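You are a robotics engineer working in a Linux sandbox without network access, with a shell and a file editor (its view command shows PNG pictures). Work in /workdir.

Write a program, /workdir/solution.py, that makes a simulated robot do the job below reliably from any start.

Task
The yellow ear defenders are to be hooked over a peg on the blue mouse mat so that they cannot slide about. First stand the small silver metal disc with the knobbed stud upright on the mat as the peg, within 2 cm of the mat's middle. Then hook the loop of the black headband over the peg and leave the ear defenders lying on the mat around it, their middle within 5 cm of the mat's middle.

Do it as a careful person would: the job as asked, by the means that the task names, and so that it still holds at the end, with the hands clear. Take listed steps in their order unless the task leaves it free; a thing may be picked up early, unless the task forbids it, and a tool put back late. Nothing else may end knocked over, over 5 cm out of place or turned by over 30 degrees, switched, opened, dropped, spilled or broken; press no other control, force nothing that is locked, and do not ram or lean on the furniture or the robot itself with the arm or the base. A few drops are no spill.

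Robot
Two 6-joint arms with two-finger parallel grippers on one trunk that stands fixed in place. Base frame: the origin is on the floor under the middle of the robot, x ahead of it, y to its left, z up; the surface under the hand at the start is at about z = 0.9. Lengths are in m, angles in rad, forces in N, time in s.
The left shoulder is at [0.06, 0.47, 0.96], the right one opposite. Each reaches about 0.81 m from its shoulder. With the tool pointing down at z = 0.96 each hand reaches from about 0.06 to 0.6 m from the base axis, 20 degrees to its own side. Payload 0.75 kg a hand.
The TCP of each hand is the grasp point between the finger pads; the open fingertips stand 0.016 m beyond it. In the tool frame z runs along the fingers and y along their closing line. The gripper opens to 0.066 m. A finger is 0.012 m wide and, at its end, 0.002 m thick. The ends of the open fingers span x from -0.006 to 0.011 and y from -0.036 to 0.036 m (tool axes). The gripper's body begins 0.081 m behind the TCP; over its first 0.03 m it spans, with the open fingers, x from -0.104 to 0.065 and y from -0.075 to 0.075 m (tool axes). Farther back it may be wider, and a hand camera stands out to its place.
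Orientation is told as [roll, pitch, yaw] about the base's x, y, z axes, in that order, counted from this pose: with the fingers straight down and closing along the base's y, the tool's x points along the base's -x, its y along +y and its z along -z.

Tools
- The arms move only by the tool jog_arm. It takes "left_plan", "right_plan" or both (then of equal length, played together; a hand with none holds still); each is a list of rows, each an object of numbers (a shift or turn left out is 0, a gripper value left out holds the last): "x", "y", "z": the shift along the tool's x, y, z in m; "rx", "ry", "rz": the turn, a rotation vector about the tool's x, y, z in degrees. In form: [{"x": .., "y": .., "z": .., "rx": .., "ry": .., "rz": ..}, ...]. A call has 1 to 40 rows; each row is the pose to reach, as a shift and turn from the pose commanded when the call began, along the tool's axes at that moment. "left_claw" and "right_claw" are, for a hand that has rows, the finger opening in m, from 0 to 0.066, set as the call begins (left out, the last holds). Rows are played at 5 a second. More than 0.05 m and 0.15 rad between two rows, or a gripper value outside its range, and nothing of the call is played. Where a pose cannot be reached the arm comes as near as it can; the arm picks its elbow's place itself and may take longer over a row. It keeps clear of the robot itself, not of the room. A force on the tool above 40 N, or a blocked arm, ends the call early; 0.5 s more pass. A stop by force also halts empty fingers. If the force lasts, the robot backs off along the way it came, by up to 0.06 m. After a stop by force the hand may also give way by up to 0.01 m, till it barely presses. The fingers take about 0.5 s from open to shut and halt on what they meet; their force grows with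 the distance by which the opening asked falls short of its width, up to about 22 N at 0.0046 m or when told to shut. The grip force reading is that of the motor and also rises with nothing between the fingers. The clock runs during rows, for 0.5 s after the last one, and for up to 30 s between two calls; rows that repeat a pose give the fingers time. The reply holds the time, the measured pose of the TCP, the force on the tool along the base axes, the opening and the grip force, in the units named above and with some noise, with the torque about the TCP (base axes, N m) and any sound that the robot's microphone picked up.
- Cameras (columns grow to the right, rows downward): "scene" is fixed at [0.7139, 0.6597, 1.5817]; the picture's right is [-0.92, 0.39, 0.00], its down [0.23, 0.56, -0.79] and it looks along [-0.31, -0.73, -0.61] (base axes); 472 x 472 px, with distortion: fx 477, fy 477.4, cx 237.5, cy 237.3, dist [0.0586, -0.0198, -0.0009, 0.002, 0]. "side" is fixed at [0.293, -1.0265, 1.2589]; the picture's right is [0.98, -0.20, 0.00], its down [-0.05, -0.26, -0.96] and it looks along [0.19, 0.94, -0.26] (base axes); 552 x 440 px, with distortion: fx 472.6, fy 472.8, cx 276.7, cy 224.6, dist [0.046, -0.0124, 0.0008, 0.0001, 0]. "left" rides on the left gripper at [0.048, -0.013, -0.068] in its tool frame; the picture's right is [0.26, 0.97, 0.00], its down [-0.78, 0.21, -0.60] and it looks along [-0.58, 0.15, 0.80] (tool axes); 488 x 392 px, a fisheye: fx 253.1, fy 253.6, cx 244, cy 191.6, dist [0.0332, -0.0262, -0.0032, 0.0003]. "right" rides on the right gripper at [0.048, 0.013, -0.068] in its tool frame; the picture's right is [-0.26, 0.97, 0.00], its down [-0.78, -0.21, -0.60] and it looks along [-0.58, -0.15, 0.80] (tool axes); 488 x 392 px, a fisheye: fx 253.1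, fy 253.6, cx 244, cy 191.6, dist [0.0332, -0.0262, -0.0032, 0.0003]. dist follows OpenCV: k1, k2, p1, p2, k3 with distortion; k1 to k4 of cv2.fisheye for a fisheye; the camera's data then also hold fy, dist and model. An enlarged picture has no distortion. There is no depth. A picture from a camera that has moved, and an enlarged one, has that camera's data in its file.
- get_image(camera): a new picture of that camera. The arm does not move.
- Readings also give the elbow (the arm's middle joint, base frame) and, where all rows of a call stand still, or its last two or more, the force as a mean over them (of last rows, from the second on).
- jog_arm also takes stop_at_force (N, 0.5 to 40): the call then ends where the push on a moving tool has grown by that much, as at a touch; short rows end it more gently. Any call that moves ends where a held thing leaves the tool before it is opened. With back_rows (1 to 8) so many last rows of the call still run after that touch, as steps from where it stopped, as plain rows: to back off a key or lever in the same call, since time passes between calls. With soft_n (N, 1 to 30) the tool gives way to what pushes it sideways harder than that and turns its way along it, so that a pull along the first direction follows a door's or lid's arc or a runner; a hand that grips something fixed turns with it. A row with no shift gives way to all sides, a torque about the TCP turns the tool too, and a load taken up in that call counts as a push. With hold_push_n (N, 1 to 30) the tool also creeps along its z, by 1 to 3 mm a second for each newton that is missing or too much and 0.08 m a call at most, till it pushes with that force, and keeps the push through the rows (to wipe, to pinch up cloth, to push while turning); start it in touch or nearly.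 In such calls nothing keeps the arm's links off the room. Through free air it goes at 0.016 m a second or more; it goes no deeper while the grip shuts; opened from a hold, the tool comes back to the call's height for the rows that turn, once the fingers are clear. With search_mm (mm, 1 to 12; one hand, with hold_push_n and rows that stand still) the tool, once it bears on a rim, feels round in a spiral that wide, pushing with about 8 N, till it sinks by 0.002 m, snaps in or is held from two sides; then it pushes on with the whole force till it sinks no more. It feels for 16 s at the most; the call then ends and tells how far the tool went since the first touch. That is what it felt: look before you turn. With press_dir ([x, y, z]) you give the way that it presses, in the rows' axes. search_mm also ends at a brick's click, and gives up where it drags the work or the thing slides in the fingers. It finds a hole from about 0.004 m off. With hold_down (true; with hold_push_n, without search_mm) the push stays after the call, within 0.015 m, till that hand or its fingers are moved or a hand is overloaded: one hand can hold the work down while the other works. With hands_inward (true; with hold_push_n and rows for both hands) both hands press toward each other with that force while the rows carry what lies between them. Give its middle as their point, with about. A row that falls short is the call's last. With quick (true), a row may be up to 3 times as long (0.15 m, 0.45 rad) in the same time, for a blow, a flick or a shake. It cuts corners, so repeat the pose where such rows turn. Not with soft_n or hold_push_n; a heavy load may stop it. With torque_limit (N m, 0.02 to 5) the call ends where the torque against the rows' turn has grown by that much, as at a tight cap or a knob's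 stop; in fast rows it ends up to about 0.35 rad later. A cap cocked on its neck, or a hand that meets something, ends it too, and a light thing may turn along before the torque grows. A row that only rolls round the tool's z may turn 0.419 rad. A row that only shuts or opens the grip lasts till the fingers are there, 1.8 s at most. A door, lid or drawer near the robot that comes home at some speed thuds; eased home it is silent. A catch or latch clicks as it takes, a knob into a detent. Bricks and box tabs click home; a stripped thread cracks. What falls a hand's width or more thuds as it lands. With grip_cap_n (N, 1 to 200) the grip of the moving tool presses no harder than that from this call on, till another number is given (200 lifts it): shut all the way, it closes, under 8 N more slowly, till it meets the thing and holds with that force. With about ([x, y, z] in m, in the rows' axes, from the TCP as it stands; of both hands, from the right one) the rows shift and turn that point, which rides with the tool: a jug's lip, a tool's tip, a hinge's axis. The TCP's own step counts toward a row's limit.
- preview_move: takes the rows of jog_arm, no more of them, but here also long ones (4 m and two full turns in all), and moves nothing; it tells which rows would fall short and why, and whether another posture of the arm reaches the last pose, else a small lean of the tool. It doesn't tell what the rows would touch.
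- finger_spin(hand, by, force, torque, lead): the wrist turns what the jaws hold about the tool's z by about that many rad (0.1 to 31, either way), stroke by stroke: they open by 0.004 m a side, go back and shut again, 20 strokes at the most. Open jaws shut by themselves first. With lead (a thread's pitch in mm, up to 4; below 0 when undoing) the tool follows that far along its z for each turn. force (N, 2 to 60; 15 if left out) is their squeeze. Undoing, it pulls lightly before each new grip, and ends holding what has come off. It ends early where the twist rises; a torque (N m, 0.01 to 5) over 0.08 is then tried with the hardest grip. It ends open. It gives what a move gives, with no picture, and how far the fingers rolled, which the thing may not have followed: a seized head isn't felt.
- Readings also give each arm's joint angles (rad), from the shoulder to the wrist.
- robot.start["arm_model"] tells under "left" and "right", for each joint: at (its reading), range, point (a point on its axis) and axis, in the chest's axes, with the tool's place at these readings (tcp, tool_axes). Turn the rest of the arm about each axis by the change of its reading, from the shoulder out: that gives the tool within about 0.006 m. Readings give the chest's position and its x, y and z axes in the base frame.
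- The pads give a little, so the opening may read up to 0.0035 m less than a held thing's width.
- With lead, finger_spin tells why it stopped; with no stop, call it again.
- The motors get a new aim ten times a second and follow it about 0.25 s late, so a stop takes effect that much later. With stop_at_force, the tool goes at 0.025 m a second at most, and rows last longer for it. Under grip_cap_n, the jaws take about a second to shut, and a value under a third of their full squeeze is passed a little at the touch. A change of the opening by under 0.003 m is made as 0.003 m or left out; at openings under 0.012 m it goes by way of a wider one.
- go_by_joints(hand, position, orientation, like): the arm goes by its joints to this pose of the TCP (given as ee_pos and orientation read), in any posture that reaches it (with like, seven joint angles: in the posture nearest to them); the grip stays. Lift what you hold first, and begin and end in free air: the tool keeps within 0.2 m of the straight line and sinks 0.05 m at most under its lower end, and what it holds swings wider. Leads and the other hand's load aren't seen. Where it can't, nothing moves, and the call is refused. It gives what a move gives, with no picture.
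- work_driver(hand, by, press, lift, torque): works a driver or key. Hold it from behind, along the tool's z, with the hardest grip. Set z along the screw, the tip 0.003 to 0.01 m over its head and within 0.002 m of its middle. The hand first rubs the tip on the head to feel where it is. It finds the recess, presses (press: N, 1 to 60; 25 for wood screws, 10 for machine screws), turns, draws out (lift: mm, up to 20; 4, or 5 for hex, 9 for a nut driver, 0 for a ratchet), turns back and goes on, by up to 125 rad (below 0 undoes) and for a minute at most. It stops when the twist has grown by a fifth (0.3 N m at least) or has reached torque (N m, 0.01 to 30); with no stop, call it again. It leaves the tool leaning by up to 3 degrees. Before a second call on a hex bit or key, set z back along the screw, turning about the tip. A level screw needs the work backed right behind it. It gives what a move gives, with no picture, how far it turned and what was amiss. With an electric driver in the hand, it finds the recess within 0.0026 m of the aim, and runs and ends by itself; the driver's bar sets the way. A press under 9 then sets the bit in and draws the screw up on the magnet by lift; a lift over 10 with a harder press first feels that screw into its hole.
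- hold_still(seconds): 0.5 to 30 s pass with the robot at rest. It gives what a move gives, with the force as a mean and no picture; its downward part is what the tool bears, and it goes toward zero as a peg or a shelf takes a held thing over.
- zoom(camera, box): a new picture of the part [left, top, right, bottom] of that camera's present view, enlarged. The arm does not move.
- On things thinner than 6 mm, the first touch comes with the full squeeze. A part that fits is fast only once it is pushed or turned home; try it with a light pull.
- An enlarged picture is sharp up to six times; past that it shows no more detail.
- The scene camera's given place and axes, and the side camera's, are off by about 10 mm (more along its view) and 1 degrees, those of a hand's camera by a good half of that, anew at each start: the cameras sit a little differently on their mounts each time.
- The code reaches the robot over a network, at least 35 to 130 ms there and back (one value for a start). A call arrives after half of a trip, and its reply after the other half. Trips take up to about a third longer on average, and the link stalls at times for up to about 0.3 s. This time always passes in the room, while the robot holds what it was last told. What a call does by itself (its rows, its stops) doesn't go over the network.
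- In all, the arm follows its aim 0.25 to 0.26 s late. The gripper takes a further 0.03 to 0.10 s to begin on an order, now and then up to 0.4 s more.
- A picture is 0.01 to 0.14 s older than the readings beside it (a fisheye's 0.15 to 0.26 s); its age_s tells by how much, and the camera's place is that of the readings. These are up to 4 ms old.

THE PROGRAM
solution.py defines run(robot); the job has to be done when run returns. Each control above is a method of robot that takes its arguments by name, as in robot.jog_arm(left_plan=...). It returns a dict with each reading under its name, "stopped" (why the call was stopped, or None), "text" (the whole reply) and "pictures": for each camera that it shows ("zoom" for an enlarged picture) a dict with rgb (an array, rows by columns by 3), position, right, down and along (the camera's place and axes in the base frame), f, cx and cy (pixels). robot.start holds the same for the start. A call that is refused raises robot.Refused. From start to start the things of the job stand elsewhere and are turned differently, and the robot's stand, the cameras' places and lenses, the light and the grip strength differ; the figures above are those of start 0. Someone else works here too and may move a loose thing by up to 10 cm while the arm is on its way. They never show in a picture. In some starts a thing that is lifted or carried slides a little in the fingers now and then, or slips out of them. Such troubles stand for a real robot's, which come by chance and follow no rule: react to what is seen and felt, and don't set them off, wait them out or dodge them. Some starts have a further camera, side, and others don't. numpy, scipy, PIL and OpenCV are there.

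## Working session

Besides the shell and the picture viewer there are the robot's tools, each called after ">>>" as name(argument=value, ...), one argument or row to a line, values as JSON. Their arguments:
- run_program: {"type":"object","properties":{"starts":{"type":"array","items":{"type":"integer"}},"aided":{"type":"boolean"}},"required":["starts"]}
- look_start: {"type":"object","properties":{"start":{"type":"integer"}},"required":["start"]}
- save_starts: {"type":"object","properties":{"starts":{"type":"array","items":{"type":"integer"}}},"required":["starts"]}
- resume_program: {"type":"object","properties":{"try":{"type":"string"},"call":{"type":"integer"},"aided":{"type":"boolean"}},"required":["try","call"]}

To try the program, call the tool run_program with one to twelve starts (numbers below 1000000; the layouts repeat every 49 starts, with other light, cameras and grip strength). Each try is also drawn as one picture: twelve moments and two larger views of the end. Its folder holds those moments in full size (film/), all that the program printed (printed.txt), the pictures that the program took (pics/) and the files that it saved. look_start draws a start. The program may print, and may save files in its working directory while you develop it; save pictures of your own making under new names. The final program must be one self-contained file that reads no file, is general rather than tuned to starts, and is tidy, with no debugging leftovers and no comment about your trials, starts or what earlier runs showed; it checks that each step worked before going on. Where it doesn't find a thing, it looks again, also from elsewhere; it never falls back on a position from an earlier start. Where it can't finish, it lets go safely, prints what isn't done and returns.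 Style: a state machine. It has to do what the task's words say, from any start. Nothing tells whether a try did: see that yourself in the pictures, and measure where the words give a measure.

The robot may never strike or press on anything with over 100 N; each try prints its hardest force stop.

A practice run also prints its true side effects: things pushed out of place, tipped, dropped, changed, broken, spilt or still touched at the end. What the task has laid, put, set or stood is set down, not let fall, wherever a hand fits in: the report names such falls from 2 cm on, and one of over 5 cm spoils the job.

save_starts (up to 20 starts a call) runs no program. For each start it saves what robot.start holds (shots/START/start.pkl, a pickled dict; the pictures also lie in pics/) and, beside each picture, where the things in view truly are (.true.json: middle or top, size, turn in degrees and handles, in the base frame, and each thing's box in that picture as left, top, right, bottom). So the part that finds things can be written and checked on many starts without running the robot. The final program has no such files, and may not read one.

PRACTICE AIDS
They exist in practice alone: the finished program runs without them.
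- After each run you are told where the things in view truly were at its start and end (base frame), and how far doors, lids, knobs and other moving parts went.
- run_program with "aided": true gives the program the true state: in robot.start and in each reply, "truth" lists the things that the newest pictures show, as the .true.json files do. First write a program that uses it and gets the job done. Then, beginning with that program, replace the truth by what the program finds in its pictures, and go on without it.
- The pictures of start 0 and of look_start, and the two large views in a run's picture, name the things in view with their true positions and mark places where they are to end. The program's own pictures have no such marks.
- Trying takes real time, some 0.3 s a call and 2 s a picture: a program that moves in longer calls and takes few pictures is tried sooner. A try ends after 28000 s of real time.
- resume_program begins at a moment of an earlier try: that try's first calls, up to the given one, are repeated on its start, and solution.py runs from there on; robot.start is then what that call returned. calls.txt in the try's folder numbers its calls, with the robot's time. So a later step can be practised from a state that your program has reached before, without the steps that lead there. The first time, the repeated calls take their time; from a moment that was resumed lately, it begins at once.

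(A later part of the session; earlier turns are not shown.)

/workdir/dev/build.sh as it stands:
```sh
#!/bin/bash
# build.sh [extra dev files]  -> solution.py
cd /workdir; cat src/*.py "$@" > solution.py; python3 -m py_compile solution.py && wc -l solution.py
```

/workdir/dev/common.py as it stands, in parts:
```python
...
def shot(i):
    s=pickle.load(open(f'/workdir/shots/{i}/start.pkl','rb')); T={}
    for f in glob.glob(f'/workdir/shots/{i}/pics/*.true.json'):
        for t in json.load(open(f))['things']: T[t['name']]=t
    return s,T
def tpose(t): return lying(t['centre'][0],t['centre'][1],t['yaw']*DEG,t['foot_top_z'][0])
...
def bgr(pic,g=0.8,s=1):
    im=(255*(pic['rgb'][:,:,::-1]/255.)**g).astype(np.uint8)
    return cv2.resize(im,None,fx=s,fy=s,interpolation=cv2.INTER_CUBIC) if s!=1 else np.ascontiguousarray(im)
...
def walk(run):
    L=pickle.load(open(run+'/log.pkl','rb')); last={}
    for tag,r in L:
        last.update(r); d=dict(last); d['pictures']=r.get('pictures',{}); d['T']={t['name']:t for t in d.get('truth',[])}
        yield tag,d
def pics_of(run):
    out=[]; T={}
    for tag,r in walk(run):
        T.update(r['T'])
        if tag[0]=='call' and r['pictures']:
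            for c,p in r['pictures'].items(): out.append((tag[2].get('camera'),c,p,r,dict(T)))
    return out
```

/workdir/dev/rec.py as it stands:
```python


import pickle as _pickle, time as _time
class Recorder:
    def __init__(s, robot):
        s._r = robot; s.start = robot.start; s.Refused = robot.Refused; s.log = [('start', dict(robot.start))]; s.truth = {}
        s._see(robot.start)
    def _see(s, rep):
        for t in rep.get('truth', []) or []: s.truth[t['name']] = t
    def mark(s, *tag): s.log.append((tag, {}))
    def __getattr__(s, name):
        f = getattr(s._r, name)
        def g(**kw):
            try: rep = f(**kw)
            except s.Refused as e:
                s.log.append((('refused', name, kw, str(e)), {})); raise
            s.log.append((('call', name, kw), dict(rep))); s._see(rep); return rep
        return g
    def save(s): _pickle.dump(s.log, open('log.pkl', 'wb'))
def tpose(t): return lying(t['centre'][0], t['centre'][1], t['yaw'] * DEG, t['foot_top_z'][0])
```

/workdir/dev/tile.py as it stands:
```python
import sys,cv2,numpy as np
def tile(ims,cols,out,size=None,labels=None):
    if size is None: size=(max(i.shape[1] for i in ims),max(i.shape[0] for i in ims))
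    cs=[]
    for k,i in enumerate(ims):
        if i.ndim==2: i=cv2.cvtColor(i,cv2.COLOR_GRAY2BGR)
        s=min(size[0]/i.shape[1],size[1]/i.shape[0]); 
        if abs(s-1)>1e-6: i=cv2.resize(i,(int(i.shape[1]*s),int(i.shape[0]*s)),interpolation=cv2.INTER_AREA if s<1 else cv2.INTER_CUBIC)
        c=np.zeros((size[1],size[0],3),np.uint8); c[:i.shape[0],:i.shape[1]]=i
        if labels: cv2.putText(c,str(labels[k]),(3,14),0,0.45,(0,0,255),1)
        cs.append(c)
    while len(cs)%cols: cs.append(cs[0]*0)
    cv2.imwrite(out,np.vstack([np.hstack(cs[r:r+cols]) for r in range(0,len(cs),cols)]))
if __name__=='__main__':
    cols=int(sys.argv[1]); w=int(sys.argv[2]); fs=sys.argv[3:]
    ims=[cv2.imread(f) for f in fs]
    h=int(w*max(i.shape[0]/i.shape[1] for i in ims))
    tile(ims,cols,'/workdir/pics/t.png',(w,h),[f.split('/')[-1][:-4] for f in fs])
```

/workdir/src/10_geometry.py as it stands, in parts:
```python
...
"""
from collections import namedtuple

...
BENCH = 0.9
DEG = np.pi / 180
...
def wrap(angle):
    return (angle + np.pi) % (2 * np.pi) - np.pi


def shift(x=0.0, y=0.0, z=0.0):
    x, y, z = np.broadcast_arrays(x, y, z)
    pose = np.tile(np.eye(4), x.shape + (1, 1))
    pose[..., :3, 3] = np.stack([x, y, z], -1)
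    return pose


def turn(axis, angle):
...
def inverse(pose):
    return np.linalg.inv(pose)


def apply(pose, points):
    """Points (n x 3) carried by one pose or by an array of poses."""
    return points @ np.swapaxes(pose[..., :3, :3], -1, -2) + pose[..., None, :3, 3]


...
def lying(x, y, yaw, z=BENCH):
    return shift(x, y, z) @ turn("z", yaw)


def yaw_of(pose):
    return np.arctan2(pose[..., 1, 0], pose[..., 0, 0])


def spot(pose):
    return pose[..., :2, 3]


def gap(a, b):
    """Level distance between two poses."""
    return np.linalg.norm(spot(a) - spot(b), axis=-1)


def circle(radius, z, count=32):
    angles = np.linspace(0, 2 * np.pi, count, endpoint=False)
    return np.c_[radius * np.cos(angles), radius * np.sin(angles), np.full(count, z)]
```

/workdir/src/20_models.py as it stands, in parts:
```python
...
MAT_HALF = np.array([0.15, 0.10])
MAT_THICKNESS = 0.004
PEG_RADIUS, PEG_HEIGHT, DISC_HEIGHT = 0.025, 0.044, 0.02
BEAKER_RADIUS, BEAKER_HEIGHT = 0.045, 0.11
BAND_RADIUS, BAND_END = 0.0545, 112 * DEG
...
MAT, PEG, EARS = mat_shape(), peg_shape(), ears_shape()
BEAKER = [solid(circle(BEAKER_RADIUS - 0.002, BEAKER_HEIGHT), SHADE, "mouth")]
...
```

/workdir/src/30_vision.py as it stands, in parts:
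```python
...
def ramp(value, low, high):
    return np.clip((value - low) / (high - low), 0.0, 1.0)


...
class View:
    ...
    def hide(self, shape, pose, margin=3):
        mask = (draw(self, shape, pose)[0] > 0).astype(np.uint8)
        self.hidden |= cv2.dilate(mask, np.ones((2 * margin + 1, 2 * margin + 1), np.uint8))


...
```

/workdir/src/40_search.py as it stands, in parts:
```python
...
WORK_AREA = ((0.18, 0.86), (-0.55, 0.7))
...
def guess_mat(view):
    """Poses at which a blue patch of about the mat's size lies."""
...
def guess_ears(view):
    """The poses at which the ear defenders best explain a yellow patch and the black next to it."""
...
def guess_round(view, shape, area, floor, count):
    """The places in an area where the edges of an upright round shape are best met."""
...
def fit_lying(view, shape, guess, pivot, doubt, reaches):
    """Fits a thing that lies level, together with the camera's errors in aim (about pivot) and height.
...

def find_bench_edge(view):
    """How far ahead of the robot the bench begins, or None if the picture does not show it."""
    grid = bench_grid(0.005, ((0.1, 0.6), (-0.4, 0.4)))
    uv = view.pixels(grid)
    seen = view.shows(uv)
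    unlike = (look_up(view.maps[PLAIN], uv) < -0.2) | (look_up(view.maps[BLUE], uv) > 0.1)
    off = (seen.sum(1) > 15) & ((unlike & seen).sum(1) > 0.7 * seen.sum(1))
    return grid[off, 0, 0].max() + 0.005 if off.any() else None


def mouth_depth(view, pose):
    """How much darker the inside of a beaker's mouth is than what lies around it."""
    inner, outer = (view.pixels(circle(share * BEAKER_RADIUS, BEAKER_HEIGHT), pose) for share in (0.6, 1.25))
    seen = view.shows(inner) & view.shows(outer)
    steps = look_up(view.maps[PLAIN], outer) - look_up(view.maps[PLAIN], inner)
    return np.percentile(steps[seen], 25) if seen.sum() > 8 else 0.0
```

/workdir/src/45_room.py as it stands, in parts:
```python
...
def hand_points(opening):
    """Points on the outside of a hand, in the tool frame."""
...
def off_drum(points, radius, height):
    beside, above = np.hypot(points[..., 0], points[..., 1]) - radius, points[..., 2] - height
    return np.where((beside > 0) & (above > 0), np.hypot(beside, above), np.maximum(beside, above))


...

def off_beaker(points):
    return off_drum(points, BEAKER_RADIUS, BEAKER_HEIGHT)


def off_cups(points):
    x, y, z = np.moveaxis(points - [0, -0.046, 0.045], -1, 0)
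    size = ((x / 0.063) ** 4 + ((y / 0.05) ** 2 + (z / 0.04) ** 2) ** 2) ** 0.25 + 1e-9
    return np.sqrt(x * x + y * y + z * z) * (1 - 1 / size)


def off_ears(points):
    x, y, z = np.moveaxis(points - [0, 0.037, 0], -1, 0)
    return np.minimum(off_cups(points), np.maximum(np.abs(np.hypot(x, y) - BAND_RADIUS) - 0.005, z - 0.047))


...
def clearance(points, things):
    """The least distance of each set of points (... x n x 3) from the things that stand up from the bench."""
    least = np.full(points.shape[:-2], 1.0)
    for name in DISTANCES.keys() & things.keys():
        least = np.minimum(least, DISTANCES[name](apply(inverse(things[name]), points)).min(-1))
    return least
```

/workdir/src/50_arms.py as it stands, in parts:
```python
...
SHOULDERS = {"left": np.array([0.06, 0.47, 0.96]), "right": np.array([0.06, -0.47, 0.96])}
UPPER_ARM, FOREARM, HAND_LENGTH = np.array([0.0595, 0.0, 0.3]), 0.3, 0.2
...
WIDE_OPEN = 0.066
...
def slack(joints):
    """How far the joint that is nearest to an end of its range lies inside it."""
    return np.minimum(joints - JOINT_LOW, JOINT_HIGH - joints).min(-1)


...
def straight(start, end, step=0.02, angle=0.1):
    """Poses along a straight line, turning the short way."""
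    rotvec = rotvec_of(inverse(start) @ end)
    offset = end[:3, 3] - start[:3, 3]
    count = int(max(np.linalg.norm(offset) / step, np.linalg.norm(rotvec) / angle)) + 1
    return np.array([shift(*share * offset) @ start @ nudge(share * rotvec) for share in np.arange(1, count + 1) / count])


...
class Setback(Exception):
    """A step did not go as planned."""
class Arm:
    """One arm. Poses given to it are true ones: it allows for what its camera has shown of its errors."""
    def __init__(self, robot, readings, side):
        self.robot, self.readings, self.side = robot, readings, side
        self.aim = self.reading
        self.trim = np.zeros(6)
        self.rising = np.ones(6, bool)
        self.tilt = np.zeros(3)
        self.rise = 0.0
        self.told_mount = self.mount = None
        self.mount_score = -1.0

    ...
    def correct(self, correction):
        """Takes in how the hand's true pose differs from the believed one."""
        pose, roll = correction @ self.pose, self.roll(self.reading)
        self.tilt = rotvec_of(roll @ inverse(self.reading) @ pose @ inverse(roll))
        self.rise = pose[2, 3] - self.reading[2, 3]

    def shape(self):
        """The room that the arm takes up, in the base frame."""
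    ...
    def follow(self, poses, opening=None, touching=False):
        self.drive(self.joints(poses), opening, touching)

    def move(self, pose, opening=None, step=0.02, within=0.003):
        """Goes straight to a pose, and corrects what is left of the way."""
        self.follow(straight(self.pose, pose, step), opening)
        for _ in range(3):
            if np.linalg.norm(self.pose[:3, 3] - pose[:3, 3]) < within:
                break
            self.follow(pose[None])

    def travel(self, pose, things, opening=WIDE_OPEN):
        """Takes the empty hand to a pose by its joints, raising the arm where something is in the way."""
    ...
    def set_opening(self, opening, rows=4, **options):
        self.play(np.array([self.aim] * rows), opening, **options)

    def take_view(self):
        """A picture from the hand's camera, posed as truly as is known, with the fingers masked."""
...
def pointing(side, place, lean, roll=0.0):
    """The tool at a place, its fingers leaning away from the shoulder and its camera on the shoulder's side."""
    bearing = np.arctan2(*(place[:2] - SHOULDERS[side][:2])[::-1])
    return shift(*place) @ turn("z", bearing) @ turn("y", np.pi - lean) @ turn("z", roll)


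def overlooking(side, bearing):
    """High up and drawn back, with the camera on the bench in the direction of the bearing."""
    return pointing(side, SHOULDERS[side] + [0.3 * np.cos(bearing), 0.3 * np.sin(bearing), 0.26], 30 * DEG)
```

```bash
cd /workdir && python3 - <<'EOF'
s=open('src/40_search.py').read()
a=s.index("def find_bench_edge"); b=s.index("def mouth_depth")
s=s[:a]+s[b:]
open('src/40_search.py','w').write(s)
s=open('src/45_room.py').read()
s=s.replace("""def off_beaker(points):
    return off_drum(points, BEAKER_RADIUS, BEAKER_HEIGHT)
""","""def off_beaker(points):
    return off_drum(points, BEAKER_RADIUS + 0.02, BEAKER_HEIGHT + 0.01)
""")
s=s.replace("""    return np.minimum(off_cups(points), np.maximum(np.abs(np.hypot(x, y) - BAND_RADIUS) - 0.005, z - 0.047))
""","""    return np.minimum(off_cups(points), np.maximum(np.abs(np.hypot(x, y) - BAND_RADIUS) - 0.005, z - 0.047)) - 0.008
""")
s+='''

def mat_overhang(mat, points):
    """How far points lie beyond the mat's edge; below zero on it."""
    return (np.abs(apply(inverse(mat), points)[..., :2]) - MAT_HALF).max(-1)


def floor_under(things, points):
    on_mat = mat_overhang(things["mat"], points) < 0 if "mat" in things else np.zeros(points.shape[:-1])
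    return BENCH + MAT_THICKNESS * on_mat
'''
open('src/45_room.py','w').write(s)
EOF
cat > src/60_plans.py <<'EOF'


# ---------------------------------------------------------------- planning a carry

STAND_OFF = 0.075
FARTHEST = 0.78
LOOP_MIDDLE = 0.032
RELAY_COST = 2.0
Load = namedtuple("Load", "name grips costs opening widths lift feet carried")
Carry = namedtuple("Carry", "arm load grip path final")


def pinch(place, yaw, lean, twist=0.0, flip=0.0):
    """A grip from above with the fingertips just off the ground: they close along the y axis turned by yaw."""
    height = 0.0055 + 0.0183 * np.cos(lean) + 0.005 * abs(np.sin(lean))
    return (shift(*place, height) @ turn("z", yaw) @ turn("x", -twist) @ turn("y", np.pi + lean)
            @ turn("z", flip) @ shift(x=-0.0025))


def make_load(name, choices, opening, widths, lift, feet, carried):
    """Keeps the grips at which the hand is clear of the ground and of the ear cups."""
    grips, costs = (np.array(column) for column in zip(*choices))
    points = apply(grips, hand_points(opening))
    usable = points[..., 2].min(-1) > -0.001
    usable &= np.where(hand_points(opening)[:, 2] < -0.04, points[..., 2], 1.0).min(-1) > 0.014
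    if name == "ears":
        usable &= off_cups(points).min(-1) > 0.007
    return Load(name, grips[usable], costs[usable], opening, widths, lift, feet, carried)


def peg_load():
    leans = np.array([-44, -36, -27, -15, 0, 15, 27, 36, 44]) * DEG
    choices = [(pinch((0, 0), yaw, lean), (lean / 0.6) ** 2 + 0.4 * (lean > 0))
               for yaw in np.arange(0, 360, 15) * DEG for lean in leans]
    rim = circle(PEG_RADIUS, 0.0, 8)
    return make_load("peg", choices, WIDE_OPEN, (0.042, 0.056), 0.022, rim, rim * 1.3)


def ears_load():
    choices = []
    for angle in np.arange(-80, 81, 20) * DEG:
        for lean in np.array([-44, -34, -23, -12, 0, 12, 23, 34, 44]) * DEG:
            for twist in (10 * DEG, 22 * DEG):
                place = (0.985 * BAND_RADIUS * np.sin(angle), 0.037 + BAND_RADIUS * np.cos(angle))
                cost = (lean / 0.6) ** 2 + (angle / 1.2) ** 2
                choices += [(pinch(place, -angle, lean, twist * np.cos(angle), flip), cost) for flip in (0, np.pi)]
    feet = np.array([[-0.045, -0.055, 0], [0.045, -0.055, 0], [0, 0.09, 0]])
    cups = [[x, y, 0.02] for x, y in ((0.02, 0.0), (0.045, -0.004), (0.062, 0.0), (0.063, -0.045), (0.05, -0.085),
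                                      (0.02, -0.096))]
    band = circle(BAND_RADIUS + 0.004, 0.02 + PEG_HEIGHT, 12)[:4] + [0, 0.037, 0]
    half = np.vstack([cups, band])
    return make_load("ears", choices, 0.032, (0.004, 0.02), 0.07, feet, np.vstack([half, half * [-1, 1, 1]]))


LOADS = {"peg": peg_load(), "ears": ears_load()}


def goals_for(name, things):
    """The poses in which a thing may end, each with a cost."""
    mat, yaws = things["mat"], np.arange(0, 360, 15) * DEG
    if name == "peg":
        return lying(*spot(mat), yaws, BENCH + MAT_THICKNESS), np.zeros(len(yaws))
    poses = lying(*spot(things["peg"]), yaws, BENCH + MAT_THICKNESS) @ shift(y=-LOOP_MIDDLE)
    overhang = mat_overhang(mat, apply(poses, LOADS[name].carried)).max(-1)
    return poses, 15 * overhang.clip(0) + (80 * (gap(poses, mat) - 0.034).clip(0)) ** 2


def relays_for(load, things, near_edge):
    """Free poses on the bench at which a thing can be set down to be gripped anew, each with a cost."""
    x, y, yaw = (part.ravel() for part in np.meshgrid(np.arange(0.36, 0.66, 0.045), np.arange(-0.15, 0.3, 0.05),
                                                      np.arange(0, 360, 30) * DEG))
    poses = lying(x, y, yaw)
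    feet, outside = apply(poses, load.feet), apply(poses, load.carried)
    others = {name: pose for name, pose in things.items() if name != load.name}
    free = (feet[..., 0].min(-1) > near_edge + 0.01) & (clearance(outside * [1, 1, 0] + [0, 0, BENCH], others) > 0.03)
    poses[:, 2, 3] = floor_under(things, feet).mean(-1)
    return poses[free], RELAY_COST + 0.8 * (mat_overhang(things["mat"], feet[free]).min(-1) < 0.015)


def stance_costs(arm, load, poses, others):
    """For each pose of the thing and each grip, how awkward it is to take it up or set it down so."""
    tools = poses[:, None] @ load.grips
    costs = np.full(tools.shape[:2], np.inf)
    near = np.linalg.norm(tools[..., :3, 3] - HAND_LENGTH * tools[..., :3, 2] - SHOULDERS[arm.side], axis=-1) < 0.63
    tools = tools[near]
    stages = np.array([tools, tools @ shift(z=-STAND_OFF), shift(z=load.lift + 0.008) @ tools])
    joints = arm.joints(stages)
    spare = slack(joints).min(0)
    strain = 1.5 * ramp(-joints[..., 2].min(0), -1.0, -0.5) ** 2 + 0.5 * ramp(-spare, -0.15, 0.0)
    strain += 0.15 * np.abs(joints[0, :, 3]) + 0.05 * np.abs(joints[0, :, 5])
    able = (spare > 0) & (np.ptp(joints, axis=0).max(-1) < 1.0)
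    points = apply(stages[:2, able], hand_points(load.opening))
    room = np.minimum(clearance(points, others), FARTHEST - points[..., 0].max(-1) + 0.03).min(0)
    strain[able] += np.where(room > 0.003, 0.5 * ramp(-room, -0.02, 0.0), np.inf)
    costs[near] = np.where(able, strain, np.inf)
    return costs + load.costs / 2


def find_path(arm, load, grip, start, end, others):
    """The thing's poses, as if on the ground, along the shortest way that is in reach and clear; or None."""
    ring = circle(0.09, 0.0, 8)[:, :2]
    middle = (spot(start) + spot(end)) / 2
    bends = np.vstack([middle, middle + ring, middle + 1.8 * ring, spot(start) + ring, spot(end) + ring])
    bends, turned = np.repeat(bends, 3, axis=0), np.tile([0.5, 0.1, 0.9], len(bends))
    legs = np.linalg.norm(bends - spot(start), axis=1), np.linalg.norm(spot(end) - bends, axis=1)
    angle = wrap(yaw_of(end) - yaw_of(start))
    shares = np.linspace(0, 1, 13)
    corners = np.stack(np.broadcast_arrays(np.r_[spot(start), 0.0], np.c_[bends, turned], np.r_[spot(end), 1.0]), 1)
    x, y, share = np.moveaxis(np.concatenate([np.linspace(corners[:, 0], corners[:, 1], 12, endpoint=False),
                                              np.linspace(corners[:, 1], corners[:, 2], len(shares))]), (0, 2), (2, 0))
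    poses = lying(x, y, yaw_of(start) + share * angle, max(start[2, 3], end[2, 3]))
    tools = shift(z=load.lift) @ poses @ grip
    joints = arm.joints(tools)
    able = (slack(joints).min(1) > -0.03) & (np.abs(np.diff(joints, axis=1)).max((1, 2)) < 0.7)
    if not able.any():
        return None
    points = np.concatenate([apply(poses[able], load.carried), apply(tools[able], hand_points(0.02)[::2])], -2)
    room = np.minimum(clearance(points, others), FARTHEST + 0.03 - points[..., 0].max(-1))
    wanted = np.minimum(0.025, room[:, [0, -1]].min(1, keepdims=True) + 0.25 * np.minimum(
        gap(poses[able], start), gap(poses[able], end)))
    lack = (wanted - room).max(1)
    best = np.argmin(sum(legs)[able] + 0.04 * np.abs(turned[able] - 0.5) + 30 * lack.clip(0))
    return poses[able][best] if lack[best] < 0.012 and room[best].min() > -0.003 else None


def plan_carry(arms, name, things, near_edge):
    """The first carry of the cheapest chain of carries that brings a thing to its goal."""
    load = LOADS[name]
    others = {other: pose for other, pose in things.items() if other != name}
    goals, goal_costs = goals_for(name, things)
    relays, relay_costs = relays_for(load, things, near_edge)
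    poses = np.concatenate([things[name][None], goals, relays])
    is_goal = (np.arange(len(poses)) > 0) & (np.arange(len(poses)) <= len(goals))
    stay = np.r_[np.inf, goal_costs, relay_costs]
    ways = gap(poses[:, None], poses) + 0.25 * wrap(yaw_of(poses)[:, None] - yaw_of(poses)) ** 2
    stances = np.array([stance_costs(arm, load, poses, others) for arm in arms])
    remaining = np.where(is_goal, stay, np.inf)
    for _ in range(2):
        ends = np.isfinite(remaining)
        landing = stances[:, ends] + remaining[ends, None]
        onward = np.array([(stances[:, k] + (landing + ways[k, ends, None]).min(1)).min() for k in range(len(poses))])
        remaining = stay + np.where(is_goal, 0.0, onward)
    totals = stances[:, :1] + stances + (ways[0] + remaining)[:, None]
    for index in np.argsort(totals, axis=None)[:300]:
        which, stop, grip = np.unravel_index(index, totals.shape)
        if np.isfinite(totals[which, stop, grip]):
            path = find_path(arms[which], load, load.grips[grip], poses[0], poses[stop], others)
            if path is not None:
                return Carry(arms[which], load, load.grips[grip], np.concatenate([path, poses[stop][None]]), is_goal[stop])
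    raise Setback(f"no way found to carry the {name}")
EOF
cat > dev/t_plan.py <<'EOF'
from common import *
def desc(c,things):
    g=c.grip; t=c.path[0]@g; e=c.path[-1]@g; a=c.arm
    phi=np.degrees(np.arctan2(g[0,3],g[1,3]-0.037)); lean=np.degrees(np.arcsin(abs(g[2,0]))); tw=np.degrees(np.arcsin(abs(g[2,1])))
    q=a.joints(shift(z=c.load.lift)@c.path@g)
    L=np.linalg.norm(np.diff(spot(c.path),axis=0),axis=1).sum()
    s=f'{a.side[0].upper()}'+(f' phi{phi:3.0f} tw{tw:2.0f}' if c.load.name=='ears' else '')+f' ln{lean:2.0f} dy{wrap(yaw_of(c.path[-1])-yaw_of(c.path[0]))/DEG:4.0f} L{L:.2f} el{q[:,2].min():.2f}'
    return s+('' if c.final else ' ->(%.2f %.2f %.0f)'%(*spot(c.path[-1]),yaw_of(c.path[-1])/DEG))
def layout(i):
    s,T=shot(i); th={'mat':tpose(T['mouse mat']),'peg':tpose(T['pull-off dolly']),'ears':tpose(T['ear defenders'])}
    if 'gravel cup' in T: th['beaker']=tpose(T['gravel cup'])
    elif os.path.exists(f'runs/008_start{i}'): th['beaker']=tpose(pics_of(f'runs/008_start{i}')[-1][4]['gravel cup'])
    return s,th
if __name__=='__main__':
  rng=np.random.default_rng(int(sys.argv[3]) if len(sys.argv)>3 else 0)
  print({k:len(v.grips) for k,v in LOADS.items()})
  for i in range(int(sys.argv[1]),int(sys.argv[2])):
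    s,th=layout(i); arms=[Arm(None,s,h) for h in SHOULDERS]
    edge=min(th['peg'][0,3]-0.025,apply(th['mat'],MAT[0].points)[:,0].min(),apply(th['ears'],LOADS['ears'].feet)[:,0].min())
    if len(sys.argv)>3:
        for a in arms: a.tilt=rng.normal(0,0.045,3)
        for _ in range(100):
            an=rng.uniform(0,7); p=shift(0.09*np.cos(an),0.09*np.sin(an))@th['ears']@turn('z',rng.normal(0,0.15)); P=apply(p,LOADS['ears'].carried)
            if clearance(P,{k:v for k,v in th.items() if k!='ears'})>0 and P[:,0].max()<0.8 and P[:,0].min()>edge-0.03: th['ears']=p; break
    out=f'{i:2d}'+('b' if 'beaker' in th else ' '); t0=time.time(); n=0
    try:
        for name in('peg','ears'):
            for k in range(5):
                c=plan_carry(arms,name,th,edge); out+=' | '+desc(c,th); th[name]=c.path[-1]; n+=1
                if c.final: break
    except Setback as e: out+=' | FAIL '+str(e)+' %.2f %.2f %.0f'%(*spot(th[name]),yaw_of(th[name])/DEG)
    print(out,'%.1fs'%((time.time()-t0)/max(n,1)),flush=True)
EOF
export OMP_NUM_THREADS=1 OPENBLAS_NUM_THREADS=1; (python3 dev/t_plan.py 0 20 > /tmp/a.txt 2>&1 & python3 dev/t_plan.py 20 40 > /tmp/b.txt 2>&1; wait); cat /tmp/a.txt /tmp/b.txt
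```

```text
{'peg': 192, 'ears': 230}
 0b | R ln15 dy -13 L0.37 el1.10 | L phi 17 tw21 ln11 dy  -7 L0.18 el1.06 ->(0.45 0.05 120) | R phi  3 tw22 ln 0 dy   0 L0.35 el1.06 4.7s
 1b | R ln15 dy  -6 L0.23 el1.19 | R phi -3 tw22 ln 0 dy -59 L0.32 el1.16 2.6s
 2b | R ln27 dy -18 L0.25 el1.10 | R phi-17 tw21 ln21 dy  29 L0.51 el0.57 5.1s
 3b | L ln27 dy -10 L0.28 el1.04 | L phi -3 tw22 ln 0 dy -33 L0.42 el0.96 5.7s
 4  | R ln15 dy -18 L0.29 el1.30 | L phi  3 tw10 ln 0 dy  45 L0.26 el0.96 ->(0.40 -0.05 60) | R phi-17 tw21 ln 0 dy  30 L0.38 el0.71 3.2s
 5b | R ln27 dy -19 L0.31 el0.79 | L phi-42 tw 8 ln12 dy  24 L0.36 el0.89 ->(0.40 0.00 30) | R phi-37 tw17 ln22 dy -15 L0.41 el0.83 2.9s
 6b | R ln15 dy -13 L0.39 el0.76 | L phi -3 tw10 ln 0 dy  -6 L0.15 el1.00 ->(0.36 0.10 120) | R phi  3 tw22 ln 0 dy   0 L0.39 el0.98 4.4s
 7b | R ln 0 dy -12 L0.25 el1.08 | R phi  2 tw22 ln21 dy -42 L0.47 el0.74 2.2s
 8b | L ln27 dy  12 L0.13 el0.82 ->(0.49 0.00 -120) | R ln36 dy -15 L0.21 el1.00 | L phi-37 tw 8 ln23 dy  46 L0.12 el0.75 ->(0.58 0.20 30) | L phi 22 tw21 ln 0 dy  60 L0.16 el1.09 ->(0.54 0.05 90) | R phi -2 tw22 ln21 dy  15 L0.26 el0.66 1.4s
 9b | R ln 0 dy   2 L0.25 el1.08 | L phi 22 tw 9 ln 0 dy  55 L0.27 el0.99 ->(0.36 -0.05 30) | R phi-17 tw 9 ln12 dy  45 L0.39 el0.85 3.8s
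10b | R ln15 dy -11 L0.31 el1.17 | R phi 37 tw17 ln32 dy -34 L0.31 el0.56 1.9s
11b | R ln36 dy  -7 L0.38 el0.99 | FAIL no way found to carry the ears 0.52 0.12 -90 4.5s
12b | R ln44 dy   8 L0.24 el0.88 | L phi -3 tw10 ln 0 dy -44 L0.21 el1.08 ->(0.40 0.10 120) | R phi  3 tw22 ln11 dy -30 L0.26 el1.05 3.7s
13b | R ln27 dy  -9 L0.27 el1.03 | FAIL no way found to carry the ears 0.71 0.06 158 5.0s
14b | L ln27 dy  12 L0.19 el1.00 | L phi-17 tw21 ln11 dy  37 L0.41 el0.61 5.8s
15b | R ln15 dy -18 L0.32 el1.14 | R phi -3 tw22 ln 0 dy   0 L0.31 el1.12 2.9s
16b | R ln 0 dy   4 L0.16 el1.44 | L phi -3 tw10 ln 0 dy  41 L0.04 el1.58 ->(0.36 0.05 60) | R phi-37 tw17 ln11 dy   0 L0.35 el1.01 2.8s
17b | R ln27 dy -19 L0.30 el0.93 | FAIL no way found to carry the ears 0.63 0.18 -85 4.9s
18b | R ln 0 dy -13 L0.20 el1.68 | R phi 17 tw21 ln21 dy  20 L0.33 el0.92 2.9s
19b | R ln27 dy -17 L0.31 el1.09 | L phi -3 tw10 ln 0 dy  17 L0.14 el1.22 ->(0.36 0.10 120) | R phi  3 tw22 ln 0 dy   0 L0.38 el0.87 3.0s
{'peg': 192, 'ears': 230}
20b | R ln15 dy -10 L0.22 el0.75 | L phi-22 tw 9 ln 0 dy  50 L0.24 el1.22 ->(0.36 0.00 60) | R phi-17 tw 9 ln12 dy   0 L0.40 el0.88 4.4s
21b | R ln15 dy  -8 L0.29 el0.99 | L phi -3 tw22 ln 0 dy  -8 L0.20 el1.06 ->(0.40 0.00 90) | R phi  3 tw22 ln 0 dy  30 L0.29 el1.02 3.4s
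22b | R ln 0 dy   0 L0.30 el1.23 | R phi-22 tw21 ln 0 dy  28 L0.34 el0.90 5.5s
23b | R ln36 dy -32 L0.40 el0.91 | L phi 17 tw 9 ln12 dy -32 L0.10 el1.00 ->(0.40 0.10 150) | R phi  3 tw22 ln 0 dy -45 L0.34 el1.08 3.4s
24b | R ln15 dy  -7 L0.30 el1.19 | L phi -3 tw22 ln 0 dy  40 L0.19 el1.00 ->(0.36 -0.10 60) | R phi  3 tw10 ln 0 dy  45 L0.31 el0.95 2.7s
25b | R ln27 dy -19 L0.32 el0.94 | R phi 37 tw17 ln32 dy -16 L0.31 el0.83 2.6s
26b | R ln15 dy  -7 L0.26 el1.10 | L phi  3 tw10 ln 0 dy  35 L0.19 el0.92 ->(0.36 -0.10 30) | R phi-17 tw 9 ln12 dy -15 L0.42 el0.99 3.0s
27  | R ln15 dy -19 L0.27 el0.86 | L phi 57 tw11 ln23 dy -49 L0.18 el1.00 ->(0.40 0.05 180) | R phi -3 tw22 ln 0 dy -15 L0.26 el0.96 2.0s
28b | R ln36 dy -18 L0.31 el0.75 | L phi 17 tw21 ln11 dy  -8 L0.07 el1.00 ->(0.49 0.05 120) | R phi-22 tw21 ln32 dy  30 L0.34 el0.81 1.2s
29b | R ln15 dy -15 L0.19 el1.06 | L phi -3 tw22 ln 0 dy  33 L0.16 el1.09 ->(0.49 0.05 90) | R phi-17 tw21 ln11 dy -45 L0.41 el0.83 2.5s
30b | R ln27 dy -11 L0.24 el1.01 | L phi 22 tw 9 ln 0 dy-119 L0.13 el0.69 ->(0.36 0.15 180) | R phi -3 tw22 ln11 dy   0 L0.24 el0.90 3.4s
31b | R ln27 dy -15 L0.26 el1.11 | FAIL no way found to carry the ears 0.55 0.18 -67 5.8s
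32b | R ln27 dy  -8 L0.26 el1.02 | L phi-22 tw21 ln32 dy -18 L0.26 el0.73 2.5s
33b | R ln15 dy -10 L0.29 el0.78 | R phi 17 tw21 ln11 dy  -8 L0.33 el0.86 2.2s
34  | R ln44 dy -21 L0.27 el0.94 | FAIL no way found to carry the ears 0.62 0.19 -93 0.8s
35b | R ln36 dy -17 L0.29 el0.73 | FAIL no way found to carry the ears 0.65 0.19 -113 0.7s
36  | R ln27 dy -17 L0.30 el1.09 | L phi  3 tw10 ln 0 dy  74 L0.37 el1.10 ->(0.36 -0.05 60) | R phi-17 tw21 ln 0 dy  75 L0.28 el1.07 4.3s
37b | R ln27 dy -13 L0.30 el0.91 | L phi-37 tw 8 ln23 dy -27 L0.23 el1.09 ->(0.36 0.05 -90) | R phi 57 tw11 ln23 dy -30 L0.25 el0.94 4.0s
38b | R ln36 dy -25 L0.31 el0.86 | L phi 17 tw21 ln11 dy  -6 L0.22 el0.96 ->(0.54 0.00 90) | R phi-22 tw21 ln11 dy  30 L0.23 el0.95 1.2s
39b | R ln27 dy -14 L0.24 el1.00 | L phi  3 tw10 ln12 dy  44 L0.23 el0.98 ->(0.40 -0.05 0) | R phi-37 tw 8 ln23 dy -30 L0.29 el0.89 3.2s
```

```bash
cd /workdir && cat > src/70_scene.py <<'EOF'


# ---------------------------------------------------------------- what lies where

SHAPES = {"mat": MAT, "peg": PEG, "ears": EARS, "beaker": BEAKER}
LEAST_SCORE = {"mat": 0.55, "peg": 0.55, "ears": 0.55, "beaker": 0.7}
LEAST_COUNT = {"mat": 40, "peg": 24, "ears": 50, "beaker": 20}
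Sighting = namedtuple("Sighting", "pose correction fit")


def doubts(place, yaw, tilt, heading, height):
    return np.diag([place, place, yaw, tilt, tilt, heading, height]) ** 2


def masked(view, name, things):
    """The view with the things blanked that may stand in front of the named one."""
    view = copy.copy(view)
    view.hidden = view.hidden.copy()
    for other in {"mat": ("ears", "peg"), "peg": ("ears",), "beaker": ("ears",), "ears": ()}[name]:
        if other in things:
            view.hide(SHAPES[other], things[other], 2)
    return view


def guesses_for(view, name, things, area):
    if name == "mat":
        return guess_mat(view)
    if name == "ears":
        return guess_ears(view)
    return guess_round(view, SHAPES[name], area, lambda places: floor_under(things, places), 6)


def sightings(view, name, guesses, pivot, doubt, reaches):
    """The fits from these guesses that pass for the thing, the best first."""
    found = [Sighting(*fit_lying(view, SHAPES[name], guess, pivot, doubt, reaches)) for guess in guesses]
    found = [one for one in found if one.fit.score > LEAST_SCORE[name] and one.fit.count >= LEAST_COUNT[name]]
    if name == "beaker":
        found = [one for one in found if mouth_depth(view, inverse(one.correction) @ one.pose) > 0.08]
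    return sorted(found, key=lambda one: -one.fit.score * one.fit.count ** 0.15)


def survey_view(view, tilt_doubt, known):
    """Searches a whole picture. The mat and the ear defenders also level the camera."""
    found, poses = {}, {}
    for name in ("mat", "ears", "peg", "beaker"):
        large = name in ("mat", "ears")
        clear = masked(view, name, poses)
        doubt = doubts(0.03, 0.2, tilt_doubt, 0.002, 0.01) if large else doubts(0.01, 0.001, 0.002, 0.001, 0.003)
        seen = sightings(clear, name, guesses_for(clear, name, poses, WORK_AREA), view.pose[:3, 3], doubt,
                         (12, 9, 6, 4, 3, 3) if large else (3, 2, 2))
        if seen:
            found[name], poses[name] = seen, seen[0].pose
            if large:
                view.pose = seen[0].correction @ view.pose
                tilt_doubt = 0.005
    return found


def viewing(arm, target, distance, roll=0.0):
    """A pose in reach from which the hand's camera has a target above the fingertips, as steeply as may be."""
    for lean in np.arange(0, 66, 5) * DEG:
        pose = pointing(arm.side, target, lean, roll) @ shift(x=0.32 * distance - 0.026, z=-distance)
        if slack(arm.joints(pose)) > 0.08:
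            break
    return pose


class Scene:
    """The poses of the things, kept up to date from pictures."""

    def __init__(self):
        self.things = {}

    def without(self, name):
        return {other: pose for other, pose in self.things.items() if other != name}

    def sight(self, arm, view, name, search=True):
        """Finds a thing in a hand's picture, where it is believed to be or else around there."""
        believed = self.things[name]
        clear = masked(view, name, self.things)
        pivot, tilt = arm.pose[:3, 3], arm.tilt_doubt
        seen = sightings(clear, name, [believed], pivot, doubts(0.012, 0.06, tilt, 0.012, 0.004), (14, 10, 7, 5, 4, 3, 3))
        if search and not (seen and seen[0].fit.score > 0.75):
            area = np.add.outer(spot(believed), [-0.14, 0.14])
            guesses = guesses_for(clear, name, self.things, area)
            seen += sightings(clear, name, guesses, pivot, doubts(0.02, 0.2, tilt, 0.002, 0.004), (14, 10, 7, 5, 4, 3, 3))
        if not seen:
            return False
        best = max(seen, key=lambda one: one.fit.score * one.fit.count ** 0.15)
        self.things[name] = best.pose
        arm.correct(best.correction)
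        arm.tilt_doubt = 0.025
        view.pose = best.correction @ view.pose
        return True
EOF
sed -i 's/^from collections import namedtuple/import copy\nfrom collections import namedtuple/' src/10_geometry.py
sed -i 's/^        self.rise = 0.0$/        self.tilt_doubt = 0.07\n        self.rise = 0.0/' src/50_arms.py
cat > dev/e7.py <<'EOF'

TESTS=[(0,0,10),(0,0,30),(40,0,8),(40,0,25),(80,0,2),(80,0,20),(0,35,20),(40,35,15),(0,0,42),(80,-30,15),(20,20,-15),(60,-35,30),(20,50,30)]
def run(robot):
    r=Recorder(robot); R=dict(r.start); NM={'mat':'mouse mat','ears':'ear defenders','peg':'pull-off dolly','beaker':'gravel cup'}
    try:
        A={h:Arm(r,R,h) for h in SHOULDERS}; S=Scene()
        for h,sg in(('right',1),('left',-1)):
            A[h].travel(overlooking(h,sg*25*DEG),{}); A[h].take_view()
        A['right'].travel(overlooking('right',0.),{})
        a=A['left']; S.things={k:tpose(r.truth[v]) for k,v in NM.items() if v in r.truth}
        for phi,lean,tw in TESTS:
            for _ in range(2):
                e0=S.things['ears']; a.travel(viewing(a,e0[:3,3]+[0,0,0.03],0.19),S.things); r.mark('look','view')
                ok=S.sight(a,a.take_view(),'ears'); r.mark('seen',ok,S.things['ears'],a.tilt,a.rise)
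                if gap(e0,S.things['ears'])<0.02: break
            opts=[]
            for sg in(1,-1):
                for sl in ((1,-1) if phi==0 else (1,)):
                  for flip in(0,np.pi):
                    an=sg*phi*DEG; opts.append((pinch((0.985*BAND_RADIUS*np.sin(an),0.037+BAND_RADIUS*np.cos(an)),-an,sl*sg*lean*DEG,tw*DEG,flip),0.))
            L=LOADS['ears']; L=make_load('ears',opts,0.036,L.widths,0.07,L.feet,L.carried)
            c=stance_costs(a,L,S.things['ears'][None],S.without('ears'))[0] if len(L.grips) else [np.inf]
            if not np.isfinite(np.min(c)): print(phi,lean,tw,'infeasible',len(L.grips)); continue
            G=L.grips[np.argmin(c)]; r.mark('test',phi,lean,tw,G)
            try:
                a.travel(S.things['ears']@G@shift(z=-STAND_OFF),S.things,0.036)
                for back in(0.03,0.0):
                    r.mark('look','near'); ok=S.sight(a,a.take_view(),'ears',False); r.mark('seen',ok,S.things['ears'],a.tilt,a.rise)
                    a.move(S.things['ears']@G@shift(z=-back),step=0.012)
                r.mark('look','at'); ok=S.sight(a,a.take_view(),'ears',False); r.mark('seen',ok,S.things['ears'],a.tilt,a.rise)
                e0=dict(r.truth['ear defenders']); a.set_opening(0.0); P=a.pose; w0=a.opening; t0=r.truth['ear defenders']['tilt']
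                r.mark('look','shut'); a.take_view()
                a.move(shift(z=0.065)@P,step=0.01); r.mark('look','held',S.things['ears'],P); a.take_view(); e1=dict(r.truth['ear defenders']); w1=a.opening
                d=np.r_[SHOULDERS['left'][:2]-spot(P),0]; d*=0.03/np.linalg.norm(d); U=shift(z=0.065)@P
                for k in range(2): a.follow(np.concatenate([straight(U,shift(*d)@U@turn('z',0.15),0.01),straight(shift(*d)@U@turn('z',0.15),U,0.01)]))
                r.mark('look','held',S.things['ears'],P); a.take_view(); e2=dict(r.truth['ear defenders']); w2=a.opening
                a.follow(straight(a.pose,P,0.01),touching=True); a.set_opening(0.028); a.follow(straight(a.pose,P@shift(z=-STAND_OFF),0.015)); a.take_view(); e3=r.truth['ear defenders']
                print(phi,lean,tw,'w',w0,w1,w2,'tilt',t0,e1['tilt'],e2['tilt'],'low',e1['foot_top_z'][0],e2['foot_top_z'][0],'mv',np.round((np.array(e3['centre'])-e0['centre'])[:2]*1000),e3['yaw']-e0['yaw'])
            except Setback as e:
                print(phi,lean,tw,'SET',str(e)[:70]); a.set_opening(0.03); a.follow(straight(a.pose,a.pose@shift(z=-0.05)))
    finally: r.save()
EOF
dev/build.sh dev/rec.py dev/e7.py
```

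```text
1071 solution.py
```

>>> run_program(
  starts=[4,7],
  aided=true,
)

```text
start 4: the program ran to its end; ended at 217 s after 158 calls; force stops 0; side effects: none; picture: runs/009_start4/film.png
truly, at the start (base frame, m): pull-off dolly middle [0.31, -0.04, 0.922], turned -57.0 degrees; mouse mat middle [0.534, -0.229, 0.902], turned -159.0 degrees; ear defenders middle [0.358, 0.203, 0.941], turned 15.0 degrees; analyser bench front third drawer middle [0.469, -0.19, 0.768], slid to 0.0 (shut 0.0, open 0.38)
truly, at the end (base frame, m): pull-off dolly middle [0.31, -0.04, 0.922], turned -57.0 degrees; mouse mat middle [0.534, -0.229, 0.902], turned -159.0 degrees; ear defenders middle [0.376, 0.201, 0.941], turned 13.0 degrees; gravel cup middle [0.5, 0.431, 0.955], turned 0.0 degrees; computer mouse middle [0.6, -0.5, 0.919], turned -90.0 degrees
truly, parts that move: analyser bench front third drawer slides from 0 (shut) to 380 (open) mm: 0 at the start, 0 to 0 on the way, 0 at the end; analyser bench front second drawer slides from 0 (shut) to 380 (open) mm: 0 at the start, 0 to 0 on the way, 0 at the end
0 0 10 w 0.0098 0.0101 0.0101 tilt 0 5 5 low 0.947 0.948 mv [-3. -1.] -2.0
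0 0 30 infeasible 0
40 0 8 w 0.0095 0.0095 0.0095 tilt 0 5 5 low 0.951 0.951 mv [-2. -1.] -2.0
40 0 25 infeasible 0
80 0 2 w 0.0087 0.0087 0.0087 tilt 1 23 22 low 0.912 0.914 mv [ 1. -4.] -4.0
80 0 20 w 0.0084 0.0084 0.0084 tilt 17 19 19 low 0.94 0.94 mv [7. 4.] 3.0
0 35 20 w 0.0126 0.0115 0.0115 tilt 1 5 5 low 0.957 0.957 mv [ 8. -2.] 2.0
40 35 15 w 0.0112 0.0109 0.0112 tilt 3 7 12 low 0.949 0.937 mv [10.  6.] 8.0
0 0 42 infeasible 0
80 -30 15 w 0.0095 0.0095 0.0095 tilt 16 15 15 low 0.949 0.95 mv [-3. -4.] -7.0
20 20 -15 infeasible 0
60 -35 30 infeasible 0
20 50 30 infeasible 0

start 7: the program ran to its end; ended at 183 s after 142 calls; force stops 0; side effects: none; picture: runs/009_start7/film.png
truly, at the start (base frame, m): pull-off dolly middle [0.408, -0.096, 0.922], turned 42.0 degrees; mouse mat middle [0.503, -0.323, 0.902], turned -170.0 degrees; ear defenders middle [0.42, 0.159, 0.941], turned 177.0 degrees; analyser bench front third drawer middle [0.469, -0.19, 0.768], slid to 0.0 (shut 0.0, open 0.38); gravel cup middle [0.5, 0.336, 0.955], turned 0.0 degrees; computer mouse middle [0.6, -0.5, 0.919], turned -90.0 degrees
truly, at the end (base frame, m): pull-off dolly middle [0.408, -0.096, 0.922], turned 42.0 degrees; mouse mat middle [0.503, -0.323, 0.902], turned -170.0 degrees; ear defenders middle [0.445, 0.131, 0.941], turned 154.0 degrees; gravel cup middle [0.5, 0.336, 0.955], turned 0.0 degrees; computer mouse middle [0.6, -0.5, 0.919], turned -90.0 degrees
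truly, parts that move: analyser bench front third drawer slides from 0 (shut) to 380 (open) mm: 0 at the start, 0 to 0 on the way, 0 at the end; analyser bench front second drawer slides from 0 (shut) to 380 (open) mm: 0 at the start, 0 to 0 on the way, 0 at the end
0 0 10 infeasible 8
0 0 30 infeasible 0
40 0 8 w 0.009 0.009 0.009 tilt 1 3 3 low 0.955 0.955 mv [-2.  1.] 1.0
40 0 25 infeasible 0
80 0 2 w 0.0086 0.0086 0.0086 tilt 0 3 3 low 0.953 0.955 mv [-3. -2.] 0.0
80 0 20 w 0.0086 0.009 0.009 tilt 21 22 23 low 0.936 0.938 mv [ 9. -9.] -8.0
0 35 20 w 0.0122 0.0122 0.0122 tilt 0 0 1 low 0.963 0.965 mv [-1.  0.] 1.0
40 35 15 w 0.0109 0.0102 0.0102 tilt 4 15 15 low 0.933 0.935 mv [ 14. -12.] -12.0
0 0 42 infeasible 0
80 -30 15 w 0.0109 0.0109 0.0109 tilt 9 9 10 low 0.958 0.964 mv [ 8. -6.] -5.0
20 20 -15 infeasible 0
60 -35 30 infeasible 0
20 50 30 infeasible 0
```

```bash
cd /workdir && python3 - <<'EOF'
import sys; sys.path.insert(0,'dev')
from common import *
ims=[];Ls=[]
for run in ('runs/009_start4','runs/009_start7'):
    T={}; kind=None; row=''
    for tag,r in walk(run):
        T.update(r['T'])
        if tag[0]=='look': kind=tag[1]
        if tag[0]=='test': test=tag[1:4]; row+=f' T{test}'
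        if tag[0]=='seen':
            t=tpose(T['ear defenders']); p=tag[2]
            if kind=='view' : print(row); row=''
            row+=' | %s%d %3.0f %3.0f y%3.0f t(%2.0f %2.0f %2.0f) z%2.0f'%(kind[0],tag[1],*((spot(p)-spot(t))*1000),wrap(yaw_of(p)-yaw_of(t))/DEG,*(tag[3]/DEG),tag[4]*1000)
        if tag[0]=='call' and r['pictures'] and kind in('view','near','at','shut','held') and run.endswith('4'):
            ims.append(bgr(list(r['pictures'].values())[0],0.7)); Ls.append(kind); kind=kind+'_' if False else kind
    print(row)
idx=[k for k,l in enumerate(Ls) if l=='near'][::2]
sel=[k+d for k in idx[:6] for d in(-1,0,2,3,5)]
tile([ims[k] for k in sel],5,'pics/t.png',(380,305),[Ls[k] for k in sel])
EOF
```

```text
 | v1  -3  -9 y -2 t(-2  1 -0) z 3 T(0, 0, 10) | n1  -1  -5 y  0 t(-2  1 -0) z 0 | n1   0  -4 y  1 t(-3  1  0) z-0 | a1   1  -3 y  2 t(-3 -2  1) z-2
 | v1  -2 -12 y -2 t(-2 -0  0) z 2
 | v1  -3 -10 y -3 t(-2  1  0) z 3 T(40, 0, 8) | n1  -2  -4 y -2 t(-3  1  0) z-1 | n1  -1  -3 y -0 t(-3  2  0) z-0 | a1   0  -4 y -1 t(-4  2 -0) z 1
 | v1  -4  -6 y -2 t(-3  2 -0) z 3
 | v1  -3  -7 y -2 t(-3  1 -0) z 3 T(80, 0, 2) | n1  -3  -9 y -1 t(-4  0 -0) z 0 | n1  -3  -8 y -1 t(-3 -0 -0) z-1 | a1  -3  -7 y -1 t(-4  0 -0) z-1
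 | v1  -3  -8 y -2 t(-3  1 -0) z 2 T(80, 0, 20) | n1  -3  -6 y -0 t(-3  0 -0) z 3 | n1  -3  -4 y  0 t(-3  1 -0) z 2 | a1  -3  -3 y  1 t(-3  1 -0) z 1
 | v1  -3  -7 y -2 t(-3  1 -0) z 3 T(0, 35, 20) | n1   2   0 y  0 t(-2  1 -0) z 2 | n1   3   2 y  1 t(-1  1 -1) z 1 | a1   3   2 y  1 t(-1  1 -1) z 1
 | v1  -3  -7 y -1 t(-3  1 -1) z 3 T(40, 35, 15) | n1  -5   3 y  0 t(-3  1 -1) z 7 | n1  -5   3 y  1 t(-4  1 -1) z 6 | a1  -5   3 y  1 t(-3  1 -1) z 6
 | v1  -3  -7 y -2 t(-3  1 -1) z 4
 | v1  -2  -8 y -1 t(-2  1 -1) z 3 T(80, -30, 15) | n1   4  -4 y  0 t(-3  1 -0) z-3 | n1   5  -2 y  1 t(-3  1 -0) z-4 | a1   5  -1 y  1 t(-2  0 -0) z-4
 | v1  -2  -9 y -2 t(-2  1 -1) z 2
 | v1  -2  -9 y -1 t(-2  1 -1) z 3
 | v1  -3  -8 y -1 t(-2  1 -1) z 3

 | v1  -1   1 y -2 t(-4 -0 -0) z 5
 | v1  -1   1 y -2 t(-4 -0 -0) z 4
 | v1  -1   1 y -2 t(-4 -0 -0) z 3 T(40, 0, 8) | n1   1   3 y -1 t(-4 -0  0) z 1 | n1  -1   3 y -1 t(-4  0  0) z 1 | a1  -2   3 y -1 t(-5 -0 -0) z-0
 | v1  -1   1 y -2 t(-4 -0  0) z 3
 | v1  -1   1 y -2 t(-4 -0  0) z 4 T(80, 0, 2) | n1  -2   1 y -0 t(-3 -0  0) z 1 | n1  -3   2 y  0 t(-3 -0  0) z 1 | a1  -2   2 y  0 t(-2 -0  0) z 3
 | v1  -2  -0 y -2 t(-3 -0 -0) z 4 T(80, 0, 20) | n1  -2   4 y  0 t(-3 -0  0) z 5 | n1  -2   5 y  1 t(-3 -0  0) z 4 | a1  -2   5 y  1 t(-2 -0  0) z 5
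 | v1  -2  -0 y -2 t(-3 -0  0) z 4 T(0, 35, 20) | n1   2   8 y  0 t(-4 -1  0) z 6 | n1  -0   8 y  0 t(-4 -0  0) z 6 | a1  -0   8 y  1 t(-5 -0  0) z 6
 | v1  -1   2 y -3 t(-4 -0  0) z 3 T(40, 35, 15) | n1   0   9 y  2 t(-3  0  0) z 2 | n1  -0   9 y  2 t(-3  0  0) z 2 | a1   0   9 y  1 t(-3  1  0) z 2
 | v1  -0  -1 y -2 t(-4 -1  1) z 4
 | v1   1   2 y -2 t(-4 -0  1) z 4
 | v1   1   2 y -2 t(-4 -0  1) z 4 T(80, -30, 15) | n1   3   4 y -1 t(-4 -1 -0) z 6 | n1   0   5 y -1 t(-5 -1  0) z 4 | a1  -1   5 y -1 t(-4 -1  0) z 5
 | v1   1   1 y -2 t(-4 -1 -0) z 3
 | v1   1   1 y -1 t(-4 -1 -0) z 3
 | v1   1   0 y -1 t(-4 -1 -0) z 3
```

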